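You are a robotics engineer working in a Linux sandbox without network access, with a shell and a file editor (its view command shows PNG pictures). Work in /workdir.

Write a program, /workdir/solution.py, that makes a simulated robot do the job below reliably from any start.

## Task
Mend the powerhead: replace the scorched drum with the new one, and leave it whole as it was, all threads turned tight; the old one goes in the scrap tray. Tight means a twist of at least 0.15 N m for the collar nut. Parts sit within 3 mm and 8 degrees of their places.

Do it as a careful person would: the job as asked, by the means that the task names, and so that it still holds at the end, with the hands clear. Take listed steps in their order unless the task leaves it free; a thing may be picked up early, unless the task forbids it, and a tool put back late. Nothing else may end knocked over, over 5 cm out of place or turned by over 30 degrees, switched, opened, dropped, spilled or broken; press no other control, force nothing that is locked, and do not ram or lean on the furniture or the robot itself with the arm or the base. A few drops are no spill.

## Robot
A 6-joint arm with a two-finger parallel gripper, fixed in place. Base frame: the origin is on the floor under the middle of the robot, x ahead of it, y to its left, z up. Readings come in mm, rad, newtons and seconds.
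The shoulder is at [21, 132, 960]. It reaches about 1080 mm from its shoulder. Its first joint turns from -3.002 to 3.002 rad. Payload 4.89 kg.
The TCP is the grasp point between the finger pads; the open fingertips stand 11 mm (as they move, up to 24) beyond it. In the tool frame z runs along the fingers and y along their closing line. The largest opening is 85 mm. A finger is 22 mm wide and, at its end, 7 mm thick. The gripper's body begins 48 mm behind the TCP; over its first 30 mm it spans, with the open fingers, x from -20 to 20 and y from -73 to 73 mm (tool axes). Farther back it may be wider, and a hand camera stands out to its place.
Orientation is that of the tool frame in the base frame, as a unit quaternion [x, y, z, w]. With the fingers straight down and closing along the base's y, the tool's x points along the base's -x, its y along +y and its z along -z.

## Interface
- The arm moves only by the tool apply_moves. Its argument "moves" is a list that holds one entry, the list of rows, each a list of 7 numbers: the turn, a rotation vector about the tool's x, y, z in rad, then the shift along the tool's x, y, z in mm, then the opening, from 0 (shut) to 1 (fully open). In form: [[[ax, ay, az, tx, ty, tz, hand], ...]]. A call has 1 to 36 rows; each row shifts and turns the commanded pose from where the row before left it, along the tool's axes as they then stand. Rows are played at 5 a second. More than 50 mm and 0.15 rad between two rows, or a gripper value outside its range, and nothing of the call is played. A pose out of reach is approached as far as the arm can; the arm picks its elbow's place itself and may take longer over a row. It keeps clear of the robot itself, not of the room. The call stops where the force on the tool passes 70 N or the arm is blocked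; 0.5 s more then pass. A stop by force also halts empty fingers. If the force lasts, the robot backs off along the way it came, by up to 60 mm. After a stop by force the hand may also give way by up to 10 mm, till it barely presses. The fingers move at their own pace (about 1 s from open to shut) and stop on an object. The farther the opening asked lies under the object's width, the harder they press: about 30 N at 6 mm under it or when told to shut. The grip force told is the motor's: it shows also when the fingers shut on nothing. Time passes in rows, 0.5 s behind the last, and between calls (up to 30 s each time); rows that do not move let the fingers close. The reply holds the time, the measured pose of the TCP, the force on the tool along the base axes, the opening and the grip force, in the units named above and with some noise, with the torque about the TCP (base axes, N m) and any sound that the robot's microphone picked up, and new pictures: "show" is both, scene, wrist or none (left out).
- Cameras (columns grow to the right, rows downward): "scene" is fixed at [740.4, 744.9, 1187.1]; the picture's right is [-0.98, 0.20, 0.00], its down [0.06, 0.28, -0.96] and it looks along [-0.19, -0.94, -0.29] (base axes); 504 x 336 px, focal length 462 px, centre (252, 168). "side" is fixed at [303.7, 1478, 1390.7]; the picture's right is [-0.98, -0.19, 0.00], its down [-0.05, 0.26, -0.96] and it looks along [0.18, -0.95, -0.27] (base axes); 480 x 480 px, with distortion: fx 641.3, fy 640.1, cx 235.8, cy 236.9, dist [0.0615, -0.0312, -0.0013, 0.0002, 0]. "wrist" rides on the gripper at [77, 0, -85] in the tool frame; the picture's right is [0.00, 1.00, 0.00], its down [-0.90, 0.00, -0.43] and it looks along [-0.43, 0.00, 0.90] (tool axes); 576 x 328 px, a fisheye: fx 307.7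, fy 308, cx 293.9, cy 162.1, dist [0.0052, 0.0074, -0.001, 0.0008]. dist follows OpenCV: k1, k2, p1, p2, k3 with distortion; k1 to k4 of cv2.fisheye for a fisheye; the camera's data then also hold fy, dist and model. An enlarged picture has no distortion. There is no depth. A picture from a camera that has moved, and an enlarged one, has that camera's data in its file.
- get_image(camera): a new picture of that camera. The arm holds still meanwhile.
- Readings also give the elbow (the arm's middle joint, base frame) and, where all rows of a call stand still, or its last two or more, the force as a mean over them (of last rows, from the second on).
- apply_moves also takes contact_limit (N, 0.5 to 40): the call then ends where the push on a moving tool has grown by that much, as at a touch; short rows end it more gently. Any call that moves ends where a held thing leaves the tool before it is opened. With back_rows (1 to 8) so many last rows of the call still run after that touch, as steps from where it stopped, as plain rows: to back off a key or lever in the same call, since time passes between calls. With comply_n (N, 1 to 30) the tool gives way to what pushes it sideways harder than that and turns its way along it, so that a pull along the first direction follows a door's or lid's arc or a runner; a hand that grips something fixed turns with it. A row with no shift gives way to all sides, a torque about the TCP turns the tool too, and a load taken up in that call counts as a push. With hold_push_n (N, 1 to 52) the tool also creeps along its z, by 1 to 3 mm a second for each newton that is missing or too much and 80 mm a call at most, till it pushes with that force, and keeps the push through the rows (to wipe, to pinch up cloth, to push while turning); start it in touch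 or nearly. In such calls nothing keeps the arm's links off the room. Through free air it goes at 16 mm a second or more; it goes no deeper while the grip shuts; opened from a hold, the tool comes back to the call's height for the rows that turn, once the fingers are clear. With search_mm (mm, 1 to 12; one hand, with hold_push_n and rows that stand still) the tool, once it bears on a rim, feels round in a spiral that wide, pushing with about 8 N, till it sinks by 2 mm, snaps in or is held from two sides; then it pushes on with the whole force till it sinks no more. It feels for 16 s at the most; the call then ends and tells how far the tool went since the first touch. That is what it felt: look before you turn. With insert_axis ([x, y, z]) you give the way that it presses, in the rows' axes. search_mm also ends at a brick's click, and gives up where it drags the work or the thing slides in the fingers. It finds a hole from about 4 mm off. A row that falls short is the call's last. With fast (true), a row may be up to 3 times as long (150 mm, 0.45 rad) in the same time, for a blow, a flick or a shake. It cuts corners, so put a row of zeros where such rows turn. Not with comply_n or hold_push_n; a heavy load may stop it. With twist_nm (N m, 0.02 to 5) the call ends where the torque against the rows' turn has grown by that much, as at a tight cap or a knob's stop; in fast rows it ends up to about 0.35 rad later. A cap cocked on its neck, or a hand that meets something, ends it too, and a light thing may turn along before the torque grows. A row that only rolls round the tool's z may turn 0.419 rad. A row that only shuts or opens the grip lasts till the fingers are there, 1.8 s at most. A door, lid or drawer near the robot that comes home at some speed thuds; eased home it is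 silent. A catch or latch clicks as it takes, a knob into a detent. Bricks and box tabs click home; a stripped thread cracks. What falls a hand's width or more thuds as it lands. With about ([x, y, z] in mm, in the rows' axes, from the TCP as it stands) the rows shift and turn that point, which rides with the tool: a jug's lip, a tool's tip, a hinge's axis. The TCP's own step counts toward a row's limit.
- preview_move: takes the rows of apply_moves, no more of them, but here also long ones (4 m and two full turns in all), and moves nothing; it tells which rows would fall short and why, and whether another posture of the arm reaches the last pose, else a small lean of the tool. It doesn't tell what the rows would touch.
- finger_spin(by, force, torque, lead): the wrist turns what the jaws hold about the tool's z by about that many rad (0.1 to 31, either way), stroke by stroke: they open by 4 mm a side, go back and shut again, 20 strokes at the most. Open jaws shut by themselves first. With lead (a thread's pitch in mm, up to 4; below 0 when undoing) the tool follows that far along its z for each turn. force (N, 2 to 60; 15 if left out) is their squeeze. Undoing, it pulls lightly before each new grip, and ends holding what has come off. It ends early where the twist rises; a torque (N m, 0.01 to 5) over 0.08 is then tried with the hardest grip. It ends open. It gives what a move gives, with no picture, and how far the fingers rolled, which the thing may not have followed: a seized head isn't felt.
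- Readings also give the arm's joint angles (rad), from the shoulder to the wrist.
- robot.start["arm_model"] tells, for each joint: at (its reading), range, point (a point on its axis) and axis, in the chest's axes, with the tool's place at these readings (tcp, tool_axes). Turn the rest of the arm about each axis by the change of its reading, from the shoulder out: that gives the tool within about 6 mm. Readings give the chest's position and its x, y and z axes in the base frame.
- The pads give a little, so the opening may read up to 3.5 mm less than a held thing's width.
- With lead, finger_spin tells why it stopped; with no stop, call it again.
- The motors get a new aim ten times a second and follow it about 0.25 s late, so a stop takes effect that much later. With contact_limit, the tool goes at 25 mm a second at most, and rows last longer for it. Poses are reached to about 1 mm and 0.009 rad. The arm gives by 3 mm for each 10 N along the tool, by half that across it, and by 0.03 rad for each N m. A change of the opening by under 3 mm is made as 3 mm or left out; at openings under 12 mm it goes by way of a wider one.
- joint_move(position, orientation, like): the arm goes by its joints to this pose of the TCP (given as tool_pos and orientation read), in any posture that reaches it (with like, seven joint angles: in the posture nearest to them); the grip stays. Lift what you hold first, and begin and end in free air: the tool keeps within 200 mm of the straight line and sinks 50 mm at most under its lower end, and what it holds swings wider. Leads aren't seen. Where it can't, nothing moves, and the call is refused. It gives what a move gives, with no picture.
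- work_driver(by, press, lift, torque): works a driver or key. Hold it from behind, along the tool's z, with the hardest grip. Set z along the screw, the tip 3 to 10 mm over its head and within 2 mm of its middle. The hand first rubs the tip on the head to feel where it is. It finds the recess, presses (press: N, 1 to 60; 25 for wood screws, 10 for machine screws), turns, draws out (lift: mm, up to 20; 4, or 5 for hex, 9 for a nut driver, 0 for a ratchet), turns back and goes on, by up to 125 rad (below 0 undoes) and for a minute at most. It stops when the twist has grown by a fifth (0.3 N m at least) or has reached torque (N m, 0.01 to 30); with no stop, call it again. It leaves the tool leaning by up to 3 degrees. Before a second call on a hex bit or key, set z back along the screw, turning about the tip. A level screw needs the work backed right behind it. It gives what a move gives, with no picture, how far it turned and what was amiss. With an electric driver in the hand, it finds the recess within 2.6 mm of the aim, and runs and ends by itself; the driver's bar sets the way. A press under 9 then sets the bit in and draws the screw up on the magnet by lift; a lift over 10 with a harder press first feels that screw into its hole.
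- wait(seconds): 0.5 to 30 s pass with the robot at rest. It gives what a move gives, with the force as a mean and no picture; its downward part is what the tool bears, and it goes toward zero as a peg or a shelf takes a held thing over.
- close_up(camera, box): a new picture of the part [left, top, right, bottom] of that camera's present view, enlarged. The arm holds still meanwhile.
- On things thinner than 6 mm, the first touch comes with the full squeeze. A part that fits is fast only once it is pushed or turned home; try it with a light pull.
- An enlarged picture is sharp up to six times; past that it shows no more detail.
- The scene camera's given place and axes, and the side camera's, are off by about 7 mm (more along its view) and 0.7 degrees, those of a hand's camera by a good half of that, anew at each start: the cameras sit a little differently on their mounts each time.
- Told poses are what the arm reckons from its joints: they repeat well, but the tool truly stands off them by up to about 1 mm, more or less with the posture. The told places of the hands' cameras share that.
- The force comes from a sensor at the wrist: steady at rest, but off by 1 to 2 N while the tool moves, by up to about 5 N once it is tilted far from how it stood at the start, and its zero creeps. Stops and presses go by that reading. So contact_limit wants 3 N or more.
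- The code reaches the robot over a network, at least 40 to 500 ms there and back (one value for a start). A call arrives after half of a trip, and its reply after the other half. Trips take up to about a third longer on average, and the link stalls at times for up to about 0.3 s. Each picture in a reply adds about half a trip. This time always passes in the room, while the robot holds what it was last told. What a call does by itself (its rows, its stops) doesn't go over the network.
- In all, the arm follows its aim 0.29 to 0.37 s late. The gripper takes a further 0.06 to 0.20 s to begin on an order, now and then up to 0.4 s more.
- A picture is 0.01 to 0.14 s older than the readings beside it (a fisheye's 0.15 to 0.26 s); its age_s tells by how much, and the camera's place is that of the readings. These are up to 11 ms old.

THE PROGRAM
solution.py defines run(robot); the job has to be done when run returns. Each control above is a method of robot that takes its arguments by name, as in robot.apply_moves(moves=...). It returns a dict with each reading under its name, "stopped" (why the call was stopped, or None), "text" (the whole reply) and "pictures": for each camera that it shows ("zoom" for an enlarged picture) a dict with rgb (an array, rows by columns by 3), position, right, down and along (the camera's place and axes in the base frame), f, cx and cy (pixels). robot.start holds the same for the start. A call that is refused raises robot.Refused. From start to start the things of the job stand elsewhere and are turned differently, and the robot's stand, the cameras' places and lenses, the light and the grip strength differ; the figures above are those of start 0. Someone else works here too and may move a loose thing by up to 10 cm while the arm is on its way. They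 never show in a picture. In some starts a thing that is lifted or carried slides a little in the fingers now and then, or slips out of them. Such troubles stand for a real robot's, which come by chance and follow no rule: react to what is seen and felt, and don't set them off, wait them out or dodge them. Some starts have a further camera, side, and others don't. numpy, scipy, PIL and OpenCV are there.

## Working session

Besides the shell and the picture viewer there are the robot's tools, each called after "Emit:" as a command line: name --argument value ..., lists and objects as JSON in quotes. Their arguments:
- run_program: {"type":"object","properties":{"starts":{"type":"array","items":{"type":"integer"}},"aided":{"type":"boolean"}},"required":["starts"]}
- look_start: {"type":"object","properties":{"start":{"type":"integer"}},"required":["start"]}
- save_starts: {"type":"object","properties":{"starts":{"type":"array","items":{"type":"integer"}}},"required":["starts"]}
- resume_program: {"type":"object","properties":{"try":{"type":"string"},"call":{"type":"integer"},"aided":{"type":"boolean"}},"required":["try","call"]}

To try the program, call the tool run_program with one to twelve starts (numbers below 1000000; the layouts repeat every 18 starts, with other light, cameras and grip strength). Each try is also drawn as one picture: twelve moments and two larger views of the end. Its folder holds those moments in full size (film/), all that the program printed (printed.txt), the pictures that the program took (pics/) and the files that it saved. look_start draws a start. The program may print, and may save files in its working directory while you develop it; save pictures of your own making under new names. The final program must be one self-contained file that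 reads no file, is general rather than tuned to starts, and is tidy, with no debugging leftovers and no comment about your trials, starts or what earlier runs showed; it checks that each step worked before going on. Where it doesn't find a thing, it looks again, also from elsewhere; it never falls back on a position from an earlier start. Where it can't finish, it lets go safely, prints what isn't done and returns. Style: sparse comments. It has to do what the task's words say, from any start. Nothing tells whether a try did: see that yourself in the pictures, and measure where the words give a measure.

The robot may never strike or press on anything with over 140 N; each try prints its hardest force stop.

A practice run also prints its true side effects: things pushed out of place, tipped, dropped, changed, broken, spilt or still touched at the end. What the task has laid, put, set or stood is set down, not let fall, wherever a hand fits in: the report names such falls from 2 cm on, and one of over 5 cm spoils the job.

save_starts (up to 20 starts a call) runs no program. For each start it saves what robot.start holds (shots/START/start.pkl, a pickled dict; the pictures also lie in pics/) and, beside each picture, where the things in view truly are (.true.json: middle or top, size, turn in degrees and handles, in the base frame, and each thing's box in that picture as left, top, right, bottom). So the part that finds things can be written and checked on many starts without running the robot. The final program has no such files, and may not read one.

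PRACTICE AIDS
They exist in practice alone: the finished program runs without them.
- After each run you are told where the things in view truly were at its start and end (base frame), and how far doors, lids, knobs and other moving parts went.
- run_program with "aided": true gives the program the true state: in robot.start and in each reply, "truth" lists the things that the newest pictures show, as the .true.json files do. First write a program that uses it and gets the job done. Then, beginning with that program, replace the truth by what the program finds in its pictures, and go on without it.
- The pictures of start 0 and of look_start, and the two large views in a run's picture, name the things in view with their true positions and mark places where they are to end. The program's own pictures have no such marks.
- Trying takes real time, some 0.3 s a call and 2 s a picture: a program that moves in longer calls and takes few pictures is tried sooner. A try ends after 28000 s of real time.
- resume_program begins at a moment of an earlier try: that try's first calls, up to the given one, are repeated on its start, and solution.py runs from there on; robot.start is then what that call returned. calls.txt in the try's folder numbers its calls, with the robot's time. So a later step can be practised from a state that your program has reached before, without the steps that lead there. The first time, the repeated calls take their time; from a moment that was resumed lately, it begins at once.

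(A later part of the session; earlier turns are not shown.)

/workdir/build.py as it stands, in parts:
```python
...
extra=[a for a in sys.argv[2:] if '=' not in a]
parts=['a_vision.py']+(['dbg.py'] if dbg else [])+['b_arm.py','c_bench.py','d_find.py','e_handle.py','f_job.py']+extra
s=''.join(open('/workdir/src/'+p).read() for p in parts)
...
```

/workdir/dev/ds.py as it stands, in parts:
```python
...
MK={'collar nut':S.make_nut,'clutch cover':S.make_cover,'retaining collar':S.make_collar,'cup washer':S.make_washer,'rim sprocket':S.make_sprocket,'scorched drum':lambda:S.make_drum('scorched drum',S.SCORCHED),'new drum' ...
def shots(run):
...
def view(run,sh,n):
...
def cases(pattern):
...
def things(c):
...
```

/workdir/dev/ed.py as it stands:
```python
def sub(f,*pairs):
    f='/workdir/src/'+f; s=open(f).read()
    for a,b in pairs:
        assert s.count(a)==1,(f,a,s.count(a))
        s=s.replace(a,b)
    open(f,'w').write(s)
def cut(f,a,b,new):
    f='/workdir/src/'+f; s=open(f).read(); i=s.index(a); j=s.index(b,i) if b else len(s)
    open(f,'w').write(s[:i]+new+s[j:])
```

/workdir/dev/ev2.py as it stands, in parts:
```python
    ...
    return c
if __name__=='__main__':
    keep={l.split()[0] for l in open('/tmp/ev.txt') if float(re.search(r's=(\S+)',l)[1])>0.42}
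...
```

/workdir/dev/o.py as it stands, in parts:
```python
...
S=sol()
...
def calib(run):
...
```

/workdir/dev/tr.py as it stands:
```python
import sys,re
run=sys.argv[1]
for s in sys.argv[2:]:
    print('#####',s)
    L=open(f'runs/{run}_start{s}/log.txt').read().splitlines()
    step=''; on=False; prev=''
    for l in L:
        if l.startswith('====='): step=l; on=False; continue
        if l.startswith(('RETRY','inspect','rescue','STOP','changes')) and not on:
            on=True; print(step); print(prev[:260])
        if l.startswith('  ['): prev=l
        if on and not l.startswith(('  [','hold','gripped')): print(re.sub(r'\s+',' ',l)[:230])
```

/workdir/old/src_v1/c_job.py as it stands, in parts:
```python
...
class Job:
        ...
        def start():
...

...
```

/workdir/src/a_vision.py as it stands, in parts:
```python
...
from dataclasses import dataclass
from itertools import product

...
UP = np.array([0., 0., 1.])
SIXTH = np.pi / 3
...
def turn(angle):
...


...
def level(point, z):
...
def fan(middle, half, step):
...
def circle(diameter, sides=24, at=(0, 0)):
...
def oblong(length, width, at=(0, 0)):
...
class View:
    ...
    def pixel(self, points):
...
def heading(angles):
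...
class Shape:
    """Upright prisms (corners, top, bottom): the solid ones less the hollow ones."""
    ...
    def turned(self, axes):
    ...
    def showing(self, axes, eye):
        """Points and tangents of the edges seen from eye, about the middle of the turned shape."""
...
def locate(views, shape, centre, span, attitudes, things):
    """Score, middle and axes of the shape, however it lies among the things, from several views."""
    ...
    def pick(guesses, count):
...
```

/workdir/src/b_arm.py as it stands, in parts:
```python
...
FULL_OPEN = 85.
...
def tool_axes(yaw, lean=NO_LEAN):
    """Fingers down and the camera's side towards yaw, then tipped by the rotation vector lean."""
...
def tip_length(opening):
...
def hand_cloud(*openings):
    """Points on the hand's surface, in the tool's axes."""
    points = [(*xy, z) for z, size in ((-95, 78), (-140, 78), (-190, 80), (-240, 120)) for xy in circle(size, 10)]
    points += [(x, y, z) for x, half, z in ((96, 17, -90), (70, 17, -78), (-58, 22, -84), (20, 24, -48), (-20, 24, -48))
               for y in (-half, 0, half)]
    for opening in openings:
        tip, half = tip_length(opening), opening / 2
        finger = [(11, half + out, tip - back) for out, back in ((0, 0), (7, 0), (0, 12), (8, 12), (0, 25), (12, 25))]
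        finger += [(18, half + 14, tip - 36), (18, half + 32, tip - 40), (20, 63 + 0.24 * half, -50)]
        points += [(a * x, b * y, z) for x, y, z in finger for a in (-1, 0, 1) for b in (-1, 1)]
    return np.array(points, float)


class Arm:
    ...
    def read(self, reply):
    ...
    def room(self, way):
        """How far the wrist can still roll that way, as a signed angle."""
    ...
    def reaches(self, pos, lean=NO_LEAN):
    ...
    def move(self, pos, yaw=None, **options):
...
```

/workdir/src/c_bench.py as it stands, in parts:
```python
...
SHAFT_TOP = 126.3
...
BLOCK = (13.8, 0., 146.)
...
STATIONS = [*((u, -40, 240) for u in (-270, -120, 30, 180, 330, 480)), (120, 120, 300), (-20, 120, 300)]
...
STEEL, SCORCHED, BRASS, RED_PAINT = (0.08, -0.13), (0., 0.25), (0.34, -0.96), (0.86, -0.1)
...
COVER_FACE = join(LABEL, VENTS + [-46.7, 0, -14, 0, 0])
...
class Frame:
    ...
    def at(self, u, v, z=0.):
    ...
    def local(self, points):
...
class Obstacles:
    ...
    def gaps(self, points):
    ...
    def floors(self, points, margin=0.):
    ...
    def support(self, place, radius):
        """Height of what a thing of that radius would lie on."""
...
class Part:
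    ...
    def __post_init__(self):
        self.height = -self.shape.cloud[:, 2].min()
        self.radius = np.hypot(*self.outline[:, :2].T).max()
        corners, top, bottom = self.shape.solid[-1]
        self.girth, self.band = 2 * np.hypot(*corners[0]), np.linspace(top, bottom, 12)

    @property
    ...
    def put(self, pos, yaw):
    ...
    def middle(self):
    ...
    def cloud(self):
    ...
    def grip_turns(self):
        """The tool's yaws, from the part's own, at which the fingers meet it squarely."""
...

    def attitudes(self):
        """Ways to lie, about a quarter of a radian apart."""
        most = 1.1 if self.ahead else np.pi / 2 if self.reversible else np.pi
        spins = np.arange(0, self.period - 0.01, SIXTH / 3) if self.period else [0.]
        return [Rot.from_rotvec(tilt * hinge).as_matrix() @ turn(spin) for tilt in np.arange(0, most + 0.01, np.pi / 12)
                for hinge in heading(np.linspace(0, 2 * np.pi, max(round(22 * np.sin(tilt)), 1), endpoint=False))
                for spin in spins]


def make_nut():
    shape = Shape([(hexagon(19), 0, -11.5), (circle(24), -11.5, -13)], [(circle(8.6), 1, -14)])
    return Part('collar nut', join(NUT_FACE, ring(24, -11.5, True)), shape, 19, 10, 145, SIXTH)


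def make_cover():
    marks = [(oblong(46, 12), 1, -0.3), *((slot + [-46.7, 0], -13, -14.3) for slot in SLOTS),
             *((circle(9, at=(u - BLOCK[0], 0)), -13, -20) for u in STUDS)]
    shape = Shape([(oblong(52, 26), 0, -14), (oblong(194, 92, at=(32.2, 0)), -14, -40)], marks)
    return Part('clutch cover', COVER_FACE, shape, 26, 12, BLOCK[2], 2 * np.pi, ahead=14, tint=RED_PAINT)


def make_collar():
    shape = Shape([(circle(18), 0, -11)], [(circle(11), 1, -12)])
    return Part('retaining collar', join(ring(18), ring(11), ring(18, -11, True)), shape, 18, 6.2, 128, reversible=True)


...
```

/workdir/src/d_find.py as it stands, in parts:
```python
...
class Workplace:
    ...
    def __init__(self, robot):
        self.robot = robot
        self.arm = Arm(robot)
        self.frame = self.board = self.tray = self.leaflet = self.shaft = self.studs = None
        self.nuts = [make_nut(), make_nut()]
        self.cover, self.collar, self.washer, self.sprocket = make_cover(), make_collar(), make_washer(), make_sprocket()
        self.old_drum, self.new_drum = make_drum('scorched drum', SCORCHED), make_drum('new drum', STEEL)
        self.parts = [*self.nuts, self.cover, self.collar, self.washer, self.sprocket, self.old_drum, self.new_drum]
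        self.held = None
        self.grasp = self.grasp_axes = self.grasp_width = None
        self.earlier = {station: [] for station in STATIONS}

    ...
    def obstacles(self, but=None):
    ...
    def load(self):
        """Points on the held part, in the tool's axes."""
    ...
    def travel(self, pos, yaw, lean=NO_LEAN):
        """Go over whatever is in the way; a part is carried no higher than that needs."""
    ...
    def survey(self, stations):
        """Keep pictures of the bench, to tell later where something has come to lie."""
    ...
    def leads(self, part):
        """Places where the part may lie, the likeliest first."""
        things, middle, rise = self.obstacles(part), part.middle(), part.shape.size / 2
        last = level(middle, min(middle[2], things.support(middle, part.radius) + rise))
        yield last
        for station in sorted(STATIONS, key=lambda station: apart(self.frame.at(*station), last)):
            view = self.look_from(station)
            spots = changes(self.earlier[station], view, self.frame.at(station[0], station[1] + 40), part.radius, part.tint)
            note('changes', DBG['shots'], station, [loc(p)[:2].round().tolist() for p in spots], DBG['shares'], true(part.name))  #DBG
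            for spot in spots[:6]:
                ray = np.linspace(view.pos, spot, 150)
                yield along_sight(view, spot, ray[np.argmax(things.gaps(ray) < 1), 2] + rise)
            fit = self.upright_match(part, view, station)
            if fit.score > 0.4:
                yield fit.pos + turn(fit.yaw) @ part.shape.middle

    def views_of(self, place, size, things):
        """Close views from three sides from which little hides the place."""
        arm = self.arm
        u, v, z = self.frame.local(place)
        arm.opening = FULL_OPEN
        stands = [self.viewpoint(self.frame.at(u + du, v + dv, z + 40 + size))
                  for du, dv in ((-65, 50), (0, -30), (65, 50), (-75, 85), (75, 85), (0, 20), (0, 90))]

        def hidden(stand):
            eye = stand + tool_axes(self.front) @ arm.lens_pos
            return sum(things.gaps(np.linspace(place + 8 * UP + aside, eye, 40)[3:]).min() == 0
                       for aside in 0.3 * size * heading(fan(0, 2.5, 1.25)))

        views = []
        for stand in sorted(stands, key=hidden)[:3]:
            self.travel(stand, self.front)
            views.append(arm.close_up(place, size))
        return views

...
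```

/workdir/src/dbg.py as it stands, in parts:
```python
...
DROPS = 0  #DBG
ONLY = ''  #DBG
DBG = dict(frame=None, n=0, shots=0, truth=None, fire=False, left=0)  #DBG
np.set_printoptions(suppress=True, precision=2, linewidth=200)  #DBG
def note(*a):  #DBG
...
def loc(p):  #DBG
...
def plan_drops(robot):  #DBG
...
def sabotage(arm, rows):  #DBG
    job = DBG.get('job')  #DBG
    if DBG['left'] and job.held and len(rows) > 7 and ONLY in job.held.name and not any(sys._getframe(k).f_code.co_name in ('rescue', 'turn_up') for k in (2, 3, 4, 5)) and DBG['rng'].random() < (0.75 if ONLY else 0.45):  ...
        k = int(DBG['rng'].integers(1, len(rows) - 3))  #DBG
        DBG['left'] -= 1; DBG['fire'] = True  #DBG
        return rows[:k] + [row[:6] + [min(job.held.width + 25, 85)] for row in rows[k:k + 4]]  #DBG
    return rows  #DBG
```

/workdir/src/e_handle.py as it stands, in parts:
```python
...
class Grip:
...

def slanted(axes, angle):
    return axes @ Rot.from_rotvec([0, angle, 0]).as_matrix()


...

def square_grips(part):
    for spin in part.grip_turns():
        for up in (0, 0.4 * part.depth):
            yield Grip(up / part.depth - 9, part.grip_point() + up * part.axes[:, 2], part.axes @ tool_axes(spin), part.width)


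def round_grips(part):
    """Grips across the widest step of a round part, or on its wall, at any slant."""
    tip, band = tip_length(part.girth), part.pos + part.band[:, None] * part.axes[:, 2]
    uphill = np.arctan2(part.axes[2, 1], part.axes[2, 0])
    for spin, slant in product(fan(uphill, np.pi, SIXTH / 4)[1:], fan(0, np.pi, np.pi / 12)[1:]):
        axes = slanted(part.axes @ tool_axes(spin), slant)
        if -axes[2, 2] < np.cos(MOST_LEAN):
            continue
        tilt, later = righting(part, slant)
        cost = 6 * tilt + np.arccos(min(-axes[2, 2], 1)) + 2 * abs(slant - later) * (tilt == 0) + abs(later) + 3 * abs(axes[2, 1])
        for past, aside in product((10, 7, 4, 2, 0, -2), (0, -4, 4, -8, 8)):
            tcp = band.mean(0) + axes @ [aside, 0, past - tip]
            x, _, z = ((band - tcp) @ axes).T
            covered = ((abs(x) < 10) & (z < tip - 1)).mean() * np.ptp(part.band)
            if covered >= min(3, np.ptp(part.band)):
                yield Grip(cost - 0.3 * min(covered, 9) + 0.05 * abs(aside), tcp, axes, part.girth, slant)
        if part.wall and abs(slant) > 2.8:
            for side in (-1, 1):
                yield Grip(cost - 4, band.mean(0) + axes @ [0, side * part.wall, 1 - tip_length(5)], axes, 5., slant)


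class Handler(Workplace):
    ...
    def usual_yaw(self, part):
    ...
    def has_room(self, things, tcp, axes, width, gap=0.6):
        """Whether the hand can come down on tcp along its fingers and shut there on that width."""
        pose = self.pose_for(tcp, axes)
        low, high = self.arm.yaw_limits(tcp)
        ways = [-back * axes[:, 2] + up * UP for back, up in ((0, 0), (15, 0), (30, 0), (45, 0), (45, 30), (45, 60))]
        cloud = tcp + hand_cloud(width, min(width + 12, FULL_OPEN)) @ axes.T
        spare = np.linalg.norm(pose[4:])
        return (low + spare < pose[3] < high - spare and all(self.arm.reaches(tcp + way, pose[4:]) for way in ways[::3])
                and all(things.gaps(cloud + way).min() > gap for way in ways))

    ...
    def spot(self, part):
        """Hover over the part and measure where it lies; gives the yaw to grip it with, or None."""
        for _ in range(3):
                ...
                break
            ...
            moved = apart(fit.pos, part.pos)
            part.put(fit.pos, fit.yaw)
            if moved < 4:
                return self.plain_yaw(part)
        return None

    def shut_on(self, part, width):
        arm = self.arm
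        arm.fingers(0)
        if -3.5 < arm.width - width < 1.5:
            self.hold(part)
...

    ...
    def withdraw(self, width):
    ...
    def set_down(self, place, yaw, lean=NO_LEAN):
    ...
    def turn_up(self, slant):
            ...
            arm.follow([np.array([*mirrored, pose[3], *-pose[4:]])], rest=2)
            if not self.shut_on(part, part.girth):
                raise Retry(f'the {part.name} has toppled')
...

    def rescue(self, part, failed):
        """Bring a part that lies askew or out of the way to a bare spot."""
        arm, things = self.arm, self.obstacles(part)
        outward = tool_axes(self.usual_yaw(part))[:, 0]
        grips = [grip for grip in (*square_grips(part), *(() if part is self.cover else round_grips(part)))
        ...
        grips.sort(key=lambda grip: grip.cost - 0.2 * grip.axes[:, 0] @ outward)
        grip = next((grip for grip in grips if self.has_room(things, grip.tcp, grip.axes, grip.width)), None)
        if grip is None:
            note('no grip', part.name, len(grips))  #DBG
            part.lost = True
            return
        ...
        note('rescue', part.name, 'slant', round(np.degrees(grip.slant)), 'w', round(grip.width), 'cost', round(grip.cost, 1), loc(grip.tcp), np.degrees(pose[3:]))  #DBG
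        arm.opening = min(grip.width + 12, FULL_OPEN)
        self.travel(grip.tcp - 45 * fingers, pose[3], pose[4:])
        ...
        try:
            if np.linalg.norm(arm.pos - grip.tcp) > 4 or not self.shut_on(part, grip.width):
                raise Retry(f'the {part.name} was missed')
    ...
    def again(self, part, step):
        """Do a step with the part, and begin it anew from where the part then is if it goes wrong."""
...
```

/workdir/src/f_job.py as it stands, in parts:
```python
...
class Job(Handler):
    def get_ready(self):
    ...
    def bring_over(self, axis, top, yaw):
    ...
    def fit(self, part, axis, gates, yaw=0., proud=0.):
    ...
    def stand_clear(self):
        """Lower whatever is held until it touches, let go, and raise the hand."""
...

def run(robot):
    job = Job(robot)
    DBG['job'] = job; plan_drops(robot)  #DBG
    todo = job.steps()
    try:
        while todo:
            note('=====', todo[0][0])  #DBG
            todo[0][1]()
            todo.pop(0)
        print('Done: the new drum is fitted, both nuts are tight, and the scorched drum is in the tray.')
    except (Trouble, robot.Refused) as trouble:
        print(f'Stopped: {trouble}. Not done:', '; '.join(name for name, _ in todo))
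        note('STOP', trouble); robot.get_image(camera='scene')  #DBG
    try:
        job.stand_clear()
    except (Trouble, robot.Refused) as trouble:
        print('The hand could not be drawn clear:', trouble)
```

View /tmp/m.png

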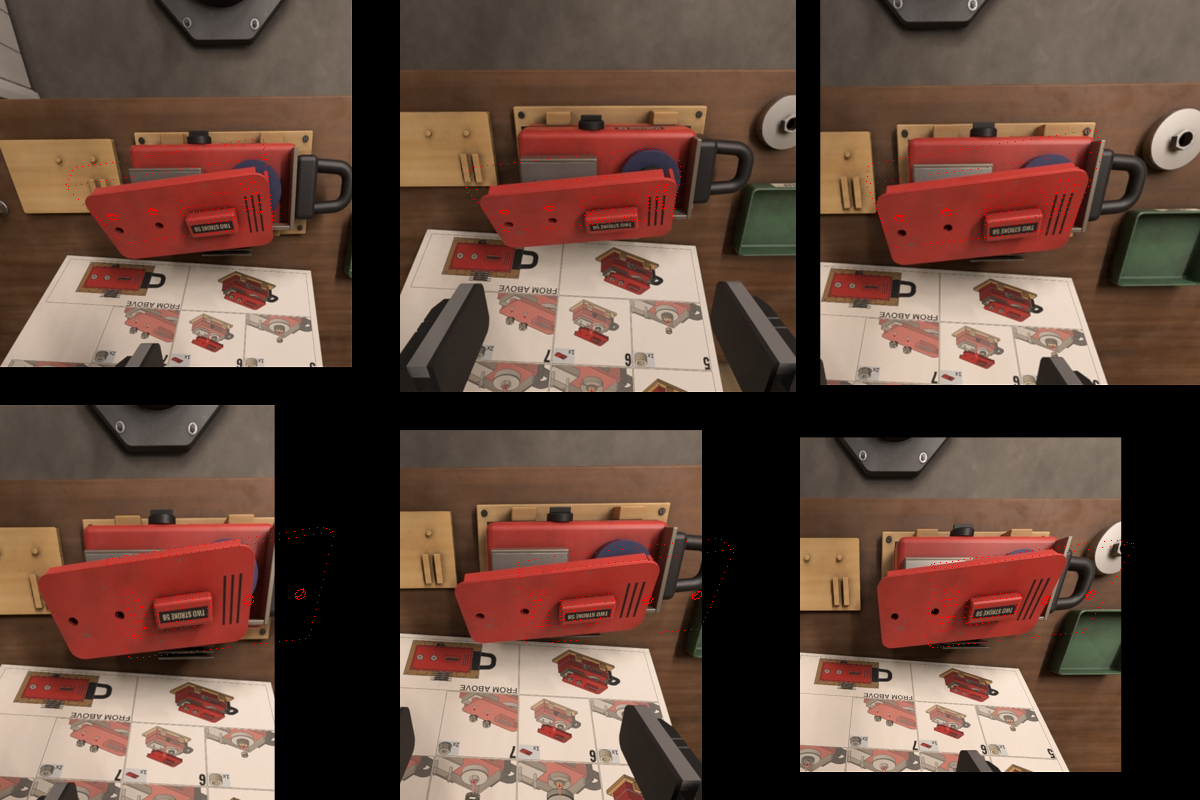

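```bash
cd /workdir && cat > /tmp/t.py <<'EOF'
import sys,time; sys.path.insert(0,'/workdir/dev')
from ds import *
from multiprocessing import Pool
cv2.setNumThreads(1)
run='runs/022_start17'; sh=shots(run); F,_=calib(run); P=MK['clutch cover']()
def one(a):
    n,mode=a
    c=[c for c in cases(run) if c['n']==n][0]
    V=[view(run,sh,k) for k in (n-2,n-1,n)]; t=time.time()
    A=[S.turn(F.yaw)@S.Rot.from_euler('xyz',[-26,p,6],degrees=True).as_matrix() for p in (-3,3)]*8
    s,mid,ax=S.locate(V,P.shape,F.at(76,27,128),10,A,things(c))
    im=[]
    for v in V:
        a=v.pic['rgb'][...,::-1].copy(); q=v.pixel(P.shape.showing(ax,v.pos-mid)[0]+mid); cc=q.mean(0); k=200/np.abs(q-cc).max()/1.1
        a=cv2.warpAffine(a,np.array([[k,0,200-k*(cc[0]-.5)],[0,k,130-k*(cc[1]-.5)]]),(400,260))
        for p in (q-cc)*k+[200,130]: cv2.circle(a,(int(p[0]),int(p[1])),1,(0,255,0),-1)
        im.append(a)
    return n,round(s,2),F.local(mid),ax[:,2]@S.turn(F.yaw),round(np.degrees(np.arccos(ax[2,2]))),c['true'],round(time.time()-t),np.hstack(im)
with Pool(2) as p: R=p.map(one,[(30,0),(37,0),(47,0),(64,0)])
for r in R: print(*r[:-1])
cv2.imwrite('/tmp/m.png',np.vstack([r[-1] for r in R[:2]]))
EOF
python3 /tmp/t.py
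```

```text
30 0.07 [ 49.9  22.1 136.3] [-0.2  0.1  1. ] 11 (array([ 76.1,  27.2, 128.6]), 27) 2
37 0.58 [ 76.1  31.1 130.1] [0.  0.1 1. ] 7 (array([ 76.1,  27.2, 128.6]), 27) 3
47 0.09 [ 55.   20.7 142.5] [-0.1  0.2  1. ] 10 (array([ 76.1,  27.2, 128.6]), 27) 2
64 0.2 [ 49.8  21.5 117.9] [0.1 0.2 1. ] 13 (array([ 76.1,  27.2, 128.6]), 27) 2
```

View /tmp/m.png

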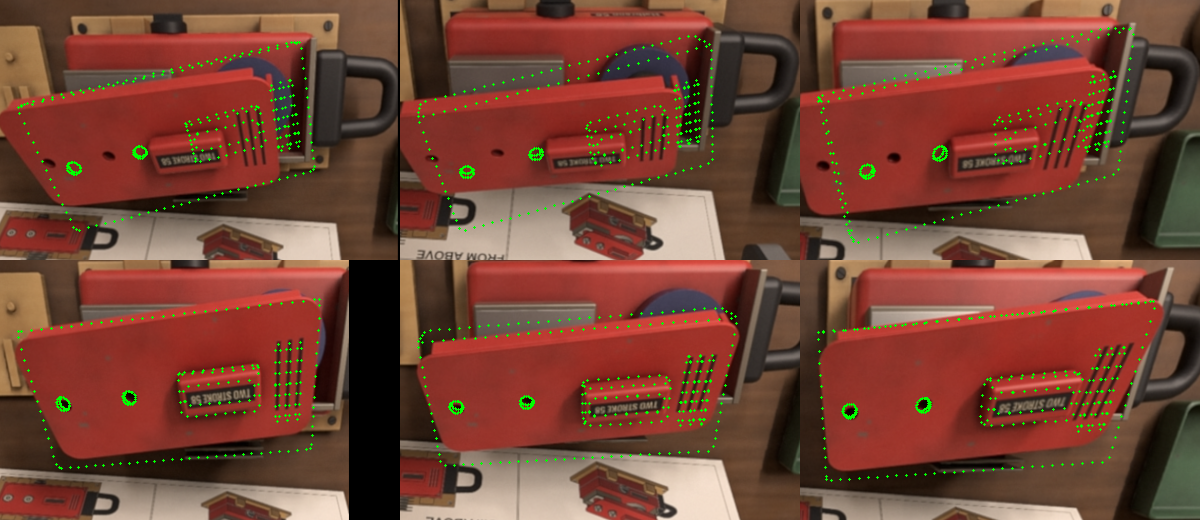

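```bash
cd /workdir && cat > /tmp/t.py <<'EOF'
import sys,time; sys.path.insert(0,'/workdir/dev')
from ds import *
from multiprocessing import Pool
cv2.setNumThreads(1)
P=MK['clutch cover']()
o=S.oblong
shapes=dict(plain=S.Shape([(o(52,26),0,-14),(o(194,92,at=(32.2,0)),-14,-40)],[]),
 label=S.Shape([(o(52,26),0,-14),(o(194,92,at=(32.2,0)),-14,-40)],[(o(46,12),1,-9)]),
 thin=S.Shape([(o(52,26),0,-14),(o(194,92,at=(32.2,0)),-14,-17),(o(170,70,at=(32.2,0)),-17,-40)],[(o(46,12),1,-9)]))
def att(F,step,most,slack):
    return [S.Rot.from_rotvec(tilt*h).as_matrix()@S.turn(spin) for tilt in np.arange(0,most+.01,step) for h in S.heading(np.linspace(0,2*np.pi,max(round(6*np.sin(tilt)/step),1),endpoint=False)) for spin in S.fan(F.yaw,slack if tilt else np.pi,step)]
def one(a):
    run,n,k=a; run='runs/022_start'+run; sh=shots(run); F,_=calib(run); shape=shapes[k]
    c=[c for c in cases(run) if c['n']==n][0]
    V=[view(run,sh,k) for k in (n-2,n-1,n)]; t=time.time()
    s,mid,ax=S.locate(V,shape,F.at(*c['place']),57,att(F,0.14,0.8,0.5),things(c))
    return run,n,k,round(s,2),F.local(mid),ax[:,2]@S.turn(F.yaw),round(np.degrees(np.arccos(ax[2,2]))),c['true'][0],c['true'][1],round(time.time()-t)
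with Pool(2) as p:
    for r in p.imap(one,[(r,n,k) for k in shapes for r,n in (('17',30),('17',37),('17',47),('17',64),('12',27),('12',34))]): print(*r)
EOF
python3 /tmp/t.py
```

```text
runs/022_start17 30 plain 0.24 [ 76.1  35.3 126.1] [0.1 0.2 1. ] 11 [ 76.1  27.2 128.6] 27 9
runs/022_start17 37 plain 0.44 [ 76.3  24.7 126.8] [-0.   0.4  0.9] 21 [ 76.1  27.2 128.6] 27 5
runs/022_start17 47 plain 0.21 [ 75.9  36.  124.9] [0.1 0.2 1. ] 11 [ 76.1  27.2 128.6] 27 5
runs/022_start17 64 plain 0.27 [ 74.8  33.9 128.9] [ 0.1 -0.   1. ] 5 [ 76.1  27.2 128.6] 27 6
runs/022_start12 27 plain 0.51 [318.5  15.2  33.4] [ 0.  -0.1  1. ] 5 [318.1  15.1  35.6] 2 5
runs/022_start12 34 plain 0.59 [318.7  15.1  33.4] [ 0.  -0.1  1. ] 4 [318.1  15.1  35.6] 2 5
runs/022_start17 30 label 0.33 [ 75.1  36.4 132.9] [ 0.1 -0.2  1. ] 10 [ 76.1  27.2 128.6] 27 5
runs/022_start17 37 label 0.37 [ 75.   33.6 132.3] [0.1 0.  1. ] 5 [ 76.1  27.2 128.6] 27 5
runs/022_start17 47 label 0.3 [ 75.   36.2 133.9] [ 0.1 -0.1  1. ] 10 [ 76.1  27.2 128.6] 27 5
runs/022_start17 64 label 0.34 [ 75.1  34.1 130.1] [0.1 0.  1. ] 5 [ 76.1  27.2 128.6] 27 5
runs/022_start12 27 label 0.61 [318.7  15.3  33.9] [ 0.  -0.1  1. ] 5 [318.1  15.1  35.6] 2 5
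runs/022_start12 34 label 0.73 [318.6  15.1  34.2] [ 0.  -0.1  1. ] 4 [318.1  15.1  35.6] 2 5
runs/022_start17 30 thin 0.59 [ 76.8  24.2 127.7] [0.  0.4 0.9] 20 [ 76.1  27.2 128.6] 27 6
runs/022_start17 37 thin 0.72 [ 76.3  27.9 129.8] [-0.   0.5  0.9] 30 [ 76.1  27.2 128.6] 27 6
runs/022_start17 47 thin 0.56 [ 76.6  24.7 127. ] [0.  0.3 0.9] 20 [ 76.1  27.2 128.6] 27 6
runs/022_start17 64 thin 0.6 [ 76.3  25.4 128.2] [-0.   0.4  0.9] 21 [ 76.1  27.2 128.6] 27 6
runs/022_start12 27 thin 0.74 [318.4  15.1  33.9] [ 0.  -0.1  1. ] 3 [318.1  15.1  35.6] 2 5
runs/022_start12 34 thin 0.83 [318.7  15.   33.8] [ 0.  -0.1  1. ] 4 [318.1  15.1  35.6] 2 5
```

```bash
cd /workdir && python3 - <<'EOF'
s=open('/tmp/t.py').read()
i=s.index('shapes=dict'); j=s.index('def att')
s=s[:i]+'''B=(o(52,26),0,-14); PL=(o(194,92,at=(32.2,0)),-14,-17); L=[(o(46,12),1,-9)]
shapes=dict(a=S.Shape([B,PL,(o(170,89,at=(32.2,0)),-17,-30),(o(150,40,at=(32.2,0)),-30,-40)],L),
 b=S.Shape([B,PL,(o(170,80,at=(32.2,0)),-17,-40)],L),
 c=S.Shape([B,PL,(o(170,50,at=(32.2,0)),-17,-40)],L))
'''+s[j:]
open('/tmp/t.py','w').write(s)
EOF
python3 /tmp/t.py
```

```text
runs/022_start17 30 a 0.58 [ 76.2  25.4 124.6] [0.  0.3 0.9] 19 [ 76.1  27.2 128.6] 27 6
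runs/022_start17 37 a 0.81 [ 76.2  28.  130. ] [-0.   0.5  0.9] 30 [ 76.1  27.2 128.6] 27 6
runs/022_start17 47 a 0.55 [ 76.2  26.  123.2] [0.  0.3 0.9] 18 [ 76.1  27.2 128.6] 27 6
runs/022_start17 64 a 0.68 [ 76.3  28.2 129.1] [-0.   0.5  0.9] 29 [ 76.1  27.2 128.6] 27 6
runs/022_start12 27 a 0.99 [318.4  14.9  34.5] [ 0.  -0.1  1. ] 4 [318.1  15.1  35.6] 2 6
runs/022_start12 34 a 1.1 [318.7  14.9  34.4] [ 0.  -0.1  1. ] 4 [318.1  15.1  35.6] 2 6
runs/022_start17 30 b 0.46 [ 76.8  30.1 143.1] [0.1 0.  1. ] 6 [ 76.1  27.2 128.6] 27 6
runs/022_start17 37 b 0.76 [ 76.3  28.4 129.5] [-0.   0.5  0.9] 29 [ 76.1  27.2 128.6] 27 6
runs/022_start17 47 b 0.47 [ 76.9  30.6 141. ] [0.1 0.  1. ] 5 [ 76.1  27.2 128.6] 27 6
runs/022_start17 64 b 0.6 [ 76.   25.7 126.7] [0.  0.4 0.9] 21 [ 76.1  27.2 128.6] 27 6
runs/022_start12 27 b 0.8 [318.4  14.8  34.3] [ 0. -0.  1.] 3 [318.1  15.1  35.6] 2 5
runs/022_start12 34 b 0.86 [318.7  14.9  34. ] [ 0. -0.  1.] 3 [318.1  15.1  35.6] 2 5
runs/022_start17 30 c 0.58 [ 76.5  24.2 126.3] [0.  0.3 0.9] 20 [ 76.1  27.2 128.6] 27 6
runs/022_start17 37 c 0.68 [ 76.2  28.4 129.1] [-0.   0.5  0.9] 29 [ 76.1  27.2 128.6] 27 5
runs/022_start17 47 c 0.54 [ 76.7  24.5 126. ] [0.  0.3 0.9] 20 [ 76.1  27.2 128.6] 27 5
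runs/022_start17 64 c 0.56 [ 76.3  28.7 128.5] [-0.   0.5  0.9] 29 [ 76.1  27.2 128.6] 27 6
runs/022_start12 27 c 0.8 [318.4  15.2  33.9] [ 0.  -0.1  1. ] 3 [318.1  15.1  35.6] 2 5
runs/022_start12 34 c 0.93 [318.8  15.   34. ] [ 0.  -0.1  1. ] 4 [318.1  15.1  35.6] 2 5
```

```bash
cd /workdir && cat > /tmp/e.py <<'EOF'
import sys; sys.path.insert(0,'/workdir/dev')
from ed import *
cut('c_bench.py',"def make_cover():","def make_collar():",'''def make_cover():
    steps = [(oblong(length, width, at=(32.2, 0)), top, bottom)
             for length, width, top, bottom in ((194, 92, -14, -17), (170, 89, -17, -30), (150, 40, -30, -40))]
    shape = Shape([(oblong(52, 26), 0, -14), *steps], [(oblong(46, 12), 1, -9)])
    return Part('clutch cover', COVER_FACE, shape, 26, 12, BLOCK[2], 2 * np.pi, ahead=14, tint=RED_PAINT)


''')
cut('c_bench.py',"    def attitudes(self):","def make_nut",'''    def attitudes(self):
        """The ways in which it may have come to lie."""
        if self.ahead:
            step, most, spins = 0.14, 0.8, fan(self.yaw, 0.55, 0.14)
        else:
            step, most = np.pi / 12, np.pi / 2 if self.reversible else np.pi
            spins = np.arange(0, self.period + 0.01, SIXTH / 3)[:3]
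        return [Rot.from_rotvec(tilt * hinge).as_matrix() @ turn(spin) for tilt in np.arange(0, most + 0.01, step)
                for hinge in heading(np.linspace(0, 2 * np.pi, max(round(6 * np.sin(tilt) / step), 1), endpoint=False))
                for spin in spins]


''')
sub('c_bench.py',("""        corners, top, bottom = self.shape.solid[-1]
        self.girth, self.band = 2 * np.hypot(*corners[0]), np.linspace(top, bottom, 12)
""","""        radii = np.hypot(*self.shape.cloud[:, :2].T)
        widest = self.shape.cloud[radii > 0.75 * radii.max(), 2]
        self.girth, self.band = 2 * radii.max(), np.linspace(widest.max(), widest.min(), 12)
"""))
sub('d_find.py',("""                yield fit.pos + turn(fit.yaw) @ part.shape.middle
""","""                part.put(fit.pos, fit.yaw)
                yield part.middle()
"""),("z + 40 + size))","z + 40 + min(size, 90)))"))
sub('b_arm.py',("for out, back in ((0, 0), (7, 0), (0, 12), (8, 12), (0, 25), (12, 25))]","for back in (0, 4, 8, 13, 19, 25) for out in (0, 7 + back * back / 125)]"))
cut('e_handle.py',"def square_grips","def round_grips",'''def square_grips(part):
    for spin, (up, slant) in product(part.grip_turns(), ((0, 0), (0.4, 0), (0.4, 0.25), (0.4, -0.25))):
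        axes = slanted(part.axes @ tool_axes(spin), slant)
        tips = part.pos + part.axes @ [part.ahead, 0, (up - 1) * part.depth]
        yield Grip(up + 2 * abs(slant) - 9, tips - tip_length(part.width) * axes[:, 2], axes, part.width, slant)


''')
sub('e_handle.py',("""def slanted(""","""def jaws_for(width):
    \"\"\"The least opening with which to come down round that width.\"\"\"
    return min(1.1 * width + 5, FULL_OPEN)


def slanted("""),
("hand_cloud(width, min(width + 12, FULL_OPEN))","hand_cloud(width, jaws_for(width))"),
("for back, up in ((0, 0), (15, 0), (30, 0), (45, 0), (45, 30), (45, 60))]","for back, up in ((0, 0), (12, 0), (26, 0), (45, 0), (45, 30), (45, 60))]"),
("""        return (low + spare < pose[3] < high - spare and all(self.arm.reaches(tcp + way, pose[4:]) for way in ways[::3])
                and all(things.gaps(cloud + way).min() > gap for way in ways))""",
"""        return (low + spare < pose[3] < high - spare and all(things.gaps(cloud + way).min() > gap for way in ways)
                and all(self.arm.reaches(tcp + way, pose[4:]) for way in ways[::3]))"""),
("""    def shut_on(self, part, width):""","""    def shut_on(self, part, width, under=3.5):"""),("if -3.5 < arm.width - width","if -under < arm.width - width"),
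("not self.shut_on(part, part.girth):","not self.shut_on(part, part.girth, 6.5):"),
("not self.shut_on(part, grip.width):","not self.shut_on(part, grip.width, min(6.5, 0.6 * grip.width)):"),
("arm.opening = min(grip.width + 12, FULL_OPEN)","arm.opening = jaws_for(grip.width)"),
("""    def rescue(self, part, failed):
        \"\"\"Bring a part that lies askew or out of the way to a bare spot.\"\"\"
        arm, things = self.arm, self.obstacles(part)
        outward""","""    def best_grip(self, part, failed):
        things = self.obstacles(part)
        outward"""),
("""        grip = next((grip for grip in grips if self.has_room(things, grip.tcp, grip.axes, grip.width)), None)
        if grip is None:
            note('no grip', part.name, len(grips))  #DBG
""","""        grips = list(islice((grip for grip in grips if self.has_room(things, grip.tcp, grip.axes, grip.width)), 40))
        return min(grips, key=lambda grip: grip.cost - self.has_room(things, grip.tcp, grip.axes, grip.width, 2.2), default=None)

    def rescue(self, part, failed):
        \"\"\"Bring a part that lies askew or out of the way to a bare spot.\"\"\"
        arm, grip = self.arm, self.best_grip(part, failed)
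        if grip is None:
            note('no grip', part.name)  #DBG
"""))
sub('a_vision.py',("from itertools import product","from itertools import islice, product"))
EOF
python3 /tmp/e.py && python3 build.py && cat > dev/cov.py <<'EOF'
import sys,time; sys.path.insert(0,'/workdir/dev')
from ds import *
from multiprocessing import Pool
def job(start='12'):
    st=pickle.load(open(f'shots/{start}/start.pkl','rb'))
    class R: start=st; Refused=Exception
    J=S.Job(R); F,_=calib(f'runs/020_start{start}'); J.frame=F
    J.board=S.Frame(F.at(280,-15),F.yaw); J.tray=S.Frame(F.at(-225,89),F.yaw); J.leaflet=S.Frame(F.at(83,130),F.yaw-0.1)
    J.new_drum.put(F.at(-250,-40,27.5),0)
    return J,F
def stage(J,F,name):
    order=['nut','cover','collar','washer','sprocket','old_drum']; k=order.index(name)
    home=dict(cover=(550,25,40),collar=(335,-40,21),washer=(335,12,15.5),sprocket=(277,8,19))
    J.nuts[0].put(F.at(77,0,145) if k==0 else F.at(405,30,13),0); J.nuts[1].put(F.at(405,-30,13),0)
    for i,n in enumerate(order[1:],1):
        p=getattr(J,n); p.put(F.at(*(home[n] if i<k else S.BLOCK if n=='cover' else (0,0,p.seat))),F.yaw)
    return J.nuts[1] if k==0 else getattr(J,name)
def rest(J,F,part,rng,us,vs):
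    th=J.obstacles(part)
    while True:
        kind=rng.choice(['up','down','side'],p=[.5,.25,.25] if part.height>9.5 else [.55,.4,.05])
        ax=S.turn(rng.uniform(0,7))@S.Rot.from_rotvec([dict(up=0,down=np.pi,side=np.pi/2)[kind],0,0]).as_matrix()@S.turn(rng.uniform(0,7))
        if part.reversible and ax[2,2]<0: ax=ax*[1,-1,-1]
        p=F.at(rng.uniform(*us),rng.uniform(*vs)); p[2]=th.floors(p[None])[0]
        c=part.shape.turned(ax); mid=p-[0,0,c[:,2].min()]
        if th.gaps(mid+c+[0,0,.3]).min()>0 and th.support(p,3)==p[2] and th.floors((mid+part.shape.inside@ax.T)).max()<=p[2]:
            part.pos,part.axes=mid-ax@part.shape.middle,ax; return kind,F.local(mid)
def one(a):
    name,seed=a; J,F=job(); part=stage(J,F,name); rng=np.random.default_rng(seed)
    kind,l=rest(J,F,part,rng,(-260,60) if name=='old_drum' else (60 if name=='nut' else 0,260),(-60,70)); t=time.time()
    g=J.best_grip(part,[])
    return name,kind,l,g and (round(np.degrees(g.slant)),round(np.degrees(np.arccos(-g.axes[2,2]))),round(g.cost,1)),time.time()-t
if __name__=='__main__':
    with Pool(2) as p: R=p.map(one,[(n,s) for n in sys.argv[2:] for s in range(int(sys.argv[1]))],1)
    for n in sys.argv[2:]:
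        r=[x for x in R if x[0]==n]; print(n,sum(x[3] is not None for x in r),'/',len(r),'t max',round(max(x[4] for x in r)),'fail:',[(str(x[1]),*x[2].round().astype(int).tolist()) for x in r if x[3] is None])
EOF
time python3 dev/cov.py 40 nut collar washer sprocket old_drum
```

```text
1686 lines
nut 40 / 40 t max 4 fail: []
collar 36 / 40 t max 4 fail: [('down', 97, 68, 46), ('up', 47, -15, 90), ('side', 159, 33, 21), ('side', 186, 1, 9)]
washer 40 / 40 t max 4 fail: []
sprocket 40 / 40 t max 4 fail: []
old_drum 40 / 40 t max 6 fail: []
real	2m57.706s
user	5m47.821s
sys	0m0.279s
```

```bash
cd /workdir && cat > /tmp/e.py <<'EOF'
import sys; sys.path.insert(0,'/workdir/dev')
from ed import *
sub('e_handle.py',("""            note('no grip', part.name)  #DBG
            part.lost = True
            return
""","""            note('no grip', part.name)  #DBG
            return self.nudge(part)
"""),("""    def rescue(self, part, failed):""",'''    def nudge(self, part):
        """Drag a part that cannot be gripped, under the shut fingertips, to where there is more room."""
        arm, things, cloud = self.arm, self.obstacles(part), part.cloud()
        tcp = level(part.middle(), cloud[:, 2].max() + tip_length(0))
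        shifts = [shift for shift in 20 * heading(fan(0, 2.9, np.pi / 12))
                  if things.gaps(cloud + shift + 2 * UP).all() and things.support(tcp + shift, part.radius) > cloud[:, 2].min() - 14]
        shifts.sort(key=lambda shift: -things.gaps((tcp + shift)[None])[0])
        for shift, yaw in product(shifts, fan(self.front, np.pi / 2, np.pi / 8)):
            if all(self.has_room(things, tcp + k * shift, tool_axes(yaw), 0) for k in (0, 0.5, 1)):
                arm.opening = 0.
                self.travel(tcp + 25 * UP, yaw)
                arm.move(tcp - 6 * UP, step=2, touch=4)
                arm.shift(-1.5 * UP)
                note('nudge', loc(tcp), loc(tcp + shift), arm.force)  #DBG
                arm.shift(shift, step=3, touch=15)
                arm.shift(25 * UP)
                break
        part.lost = True

    def rescue(self, part, failed):'''))
# practice mode
sub('dbg.py',("ONLY = ''  #DBG\n","ONLY = ''  #DBG\nDRILL = 0  #DBG\n"))
open('/workdir/src/z_drill.txt','w').write('''

def run(robot):
    """practice: drop each part on its way out and back, and recover"""
    job = Job(robot)
    DBG['job'] = job; plan_drops(robot)
    job.get_ready()
    at = job.frame.at
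    for part in (job.nuts[1], job.nuts[0], job.cover, job.collar, job.washer, job.sprocket):
        seat = part.pos.copy()
        rounds = 1 if part is job.cover else DRILL
        try:
            for k in range(rounds):
                note('===== drill', part.name, k)
                DBG['left'] = 0
                job.again(part, lambda: job.pick(part))
                def step():
                    job.pick(part)
                    if k % 2 and DBG['left']:
                        job.bring_over(seat, 144 if part in job.nuts else SHAFT_TOP, job.usual_yaw(part))
                    job.set_down(part.home, job.usual_yaw(part))
                if k and not k % 2:
                    job.again(part, lambda: (job.pick(part), job.bring_over(seat, 144 if part in job.nuts else SHAFT_TOP, job.usual_yaw(part))))
                DBG['left'] = 1; DBG['always'] = True
                job.again(part, step)
                note('RECOVERED')
        except Trouble as trouble:
            note('STOP', trouble)
            if job.held: job.withdraw(job.arm.width)
            if part is job.cover or part in job.nuts and job.frame.local(part.pos)[2] > 120: break
        DBG['left'] = 0
        if part is job.cover:
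            job.survey(STATIONS[5:0:-1] + STATIONS[:5:-1])
    job.stand_clear()
''')
sub('dbg.py',("DBG['rng'].random() < (0.75 if ONLY else 0.45):","DBG['rng'].random() < (1 if DRILL else 0.75 if ONLY else 0.45):"),
("k = int(DBG['rng'].integers(1, len(rows) - 3))","k = int(DBG['rng'].integers(1, len(rows) - 2))"))
EOF
python3 /tmp/e.py && python3 build.py dbg z_drill.txt DRILL=2; sed -i 's/RETRY.,.inspect/RETRY'"'"','"'"'nudge'"'"','"'"'inspect/' dev/tr.py
```

```text
1739 lines
```

Emit:
run_program --starts '[2,6,8,9]' --aided true

```text
start 2: the program ran to its end; ended at 4205 s after 2120 calls; force stops 0; side effects: none; picture: runs/023_start2/film.png
truly, at the start (base frame, mm): new drum middle [843.0, -69.0, 734.0], turned 47.0 degrees; clutch cover middle [657.0, -312.0, 846.0], turned -135.0 degrees; collar nut middle [635.0, -334.0, 859.0], turned -135.0 degrees; collar nut middle [601.0, -368.0, 859.0], turned -135.0 degrees; scorched drum middle [689.0, -279.0, 821.0], turned -135.0 degrees; scrap tray top [912.0, -184.0, 724.0], turned -135.0 degrees
truly, at the end (base frame, mm): new drum middle [843.0, -69.0, 734.0], turned 47.0 degrees; rim sprocket middle [498.0, -480.0, 734.0], turned -136.0 degrees; cup washer middle [667.0, -320.0, 815.0], turned 172.0 degrees; clutch cover middle [318.0, -686.0, 740.0], turned -135.0 degrees; retaining collar middle [690.0, -323.0, 813.0], turned 63.0 degrees; collar nut middle [425.0, -588.0, 726.0], turned -75.0 degrees; collar nut middle [382.0, -545.0, 726.0], turned 46.0 degrees; scorched drum middle [689.0, -279.0, 821.0], turned -135.0 degrees; scrap tray top [912.0, -184.0, 724.0], turned -135.0 degrees; clutch parts board middle [480.0, -467.0, 729.0], turned -135.0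 degrees; clutch leaflet middle [775.0, -502.0, 853.0], turned -143.0 degrees

start 6: the program ran to its end; ended at 1479 s after 649 calls; force stops 0; side effects: none; picture: runs/023_start6/film.png
truly, at the start (base frame, mm): new drum middle [878.0, -103.0, 734.0], turned 48.0 degrees; rim sprocket middle [689.0, -350.0, 829.0], turned -135.0 degrees; clutch cover middle [657.0, -383.0, 846.0], turned -135.0 degrees; collar nut middle [635.0, -404.0, 859.0], turned -135.0 degrees; collar nut middle [601.0, -438.0, 859.0], turned -135.0 degrees; scorched drum middle [689.0, -350.0, 821.0], turned -135.0 degrees; scrap tray top [912.0, -255.0, 724.0], turned -135.0 degrees
truly, at the end (base frame, mm): new drum middle [878.0, -103.0, 734.0], turned 48.0 degrees; rim sprocket middle [559.0, -484.0, 730.0], turned -130.0 degrees; cup washer middle [461.0, -596.0, 733.0], turned -154.0 degrees; clutch cover middle [317.0, -756.0, 740.0], turned -135.0 degrees; retaining collar middle [622.0, -535.0, 725.0], turned -148.0 degrees; collar nut middle [424.0, -658.0, 726.0], turned 165.0 degrees; collar nut middle [545.0, -458.0, 731.0], turned -89.0 degrees; scorched drum middle [689.0, -350.0, 821.0], turned -135.0 degrees; scrap tray top [912.0, -255.0, 724.0], turned -135.0 degrees; clutch leaflet middle [734.0, -583.0, 853.0], turned -139.0 degrees; clutch parts board middle [481.0, -537.0, 729.0], turned -135.0 degrees

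start 8: the program ran to its end; ended at 1739 s after 750 calls; force stops 0; side effects: clutch side sprocket on the floor; picture: runs/023_start8/film.png
truly, at the start (base frame, mm): new drum middle [715.0, -111.0, 734.0], turned 159.0 degrees; rim sprocket middle [619.0, -279.0, 829.0], turned -135.0 degrees; clutch cover middle [586.0, -312.0, 846.0], turned -135.0 degrees; collar nut middle [564.0, -334.0, 859.0], turned -135.0 degrees; collar nut middle [530.0, -368.0, 859.0], turned -135.0 degrees; scorched drum middle [619.0, -279.0, 821.0], turned -135.0 degrees; scrap tray top [841.0, -184.0, 724.0], turned -135.0 degrees
truly, at the end (base frame, mm): new drum middle [715.0, -111.0, 734.0], turned 159.0 degrees; clutch cover middle [245.0, -685.0, 740.0], turned -135.0 degrees; retaining collar middle [353.0, -489.0, 735.0], turned 170.0 degrees; collar nut middle [352.0, -587.0, 726.0], turned 165.0 degrees; collar nut middle [310.0, -544.0, 726.0], turned -135.0 degrees; scorched drum middle [619.0, -279.0, 821.0], turned -135.0 degrees; scrap tray top [841.0, -184.0, 724.0], turned -135.0 degrees; scrap tray middle [841.0, -184.0, 734.0], turned -135.0 degrees; clutch leaflet middle [713.0, -486.0, 853.0], turned -136.0 degrees

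start 9: the program ran to its end; ended at 1044 s after 560 calls; force stops 0; side effects: none; picture: runs/023_start9/film.png
truly, at the start (base frame, mm): new drum middle [860.0, -193.0, 734.0], turned 83.0 degrees; clutch cover middle [657.0, -453.0, 846.0], turned -135.0 degrees; collar nut middle [635.0, -475.0, 859.0], turned -135.0 degrees; collar nut middle [601.0, -509.0, 859.0], turned -135.0 degrees; scorched drum middle [689.0, -421.0, 821.0], turned -135.0 degrees; scrap tray top [912.0, -325.0, 724.0], turned -135.0 degrees
truly, at the end (base frame, mm): new drum middle [860.0, -193.0, 734.0], turned 83.0 degrees; rim sprocket middle [500.0, -622.0, 734.0], turned -15.0 degrees; cup washer middle [462.0, -665.0, 733.0], turned 153.0 degrees; clutch cover middle [316.0, -828.0, 740.0], turned -135.0 degrees; retaining collar middle [425.0, -629.0, 735.0], turned -113.0 degrees; collar nut middle [424.0, -728.0, 726.0], turned 105.0 degrees; collar nut middle [381.0, -686.0, 726.0], turned 45.0 degrees; scorched drum middle [689.0, -421.0, 821.0], turned -135.0 degrees; scrap tray top [912.0, -325.0, 724.0], turned -135.0 degrees; clutch parts board middle [479.0, -609.0, 729.0], turned -135.0 degrees; clutch leaflet middle [912.0, -600.0, 853.0], turned -139.0 degrees
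```

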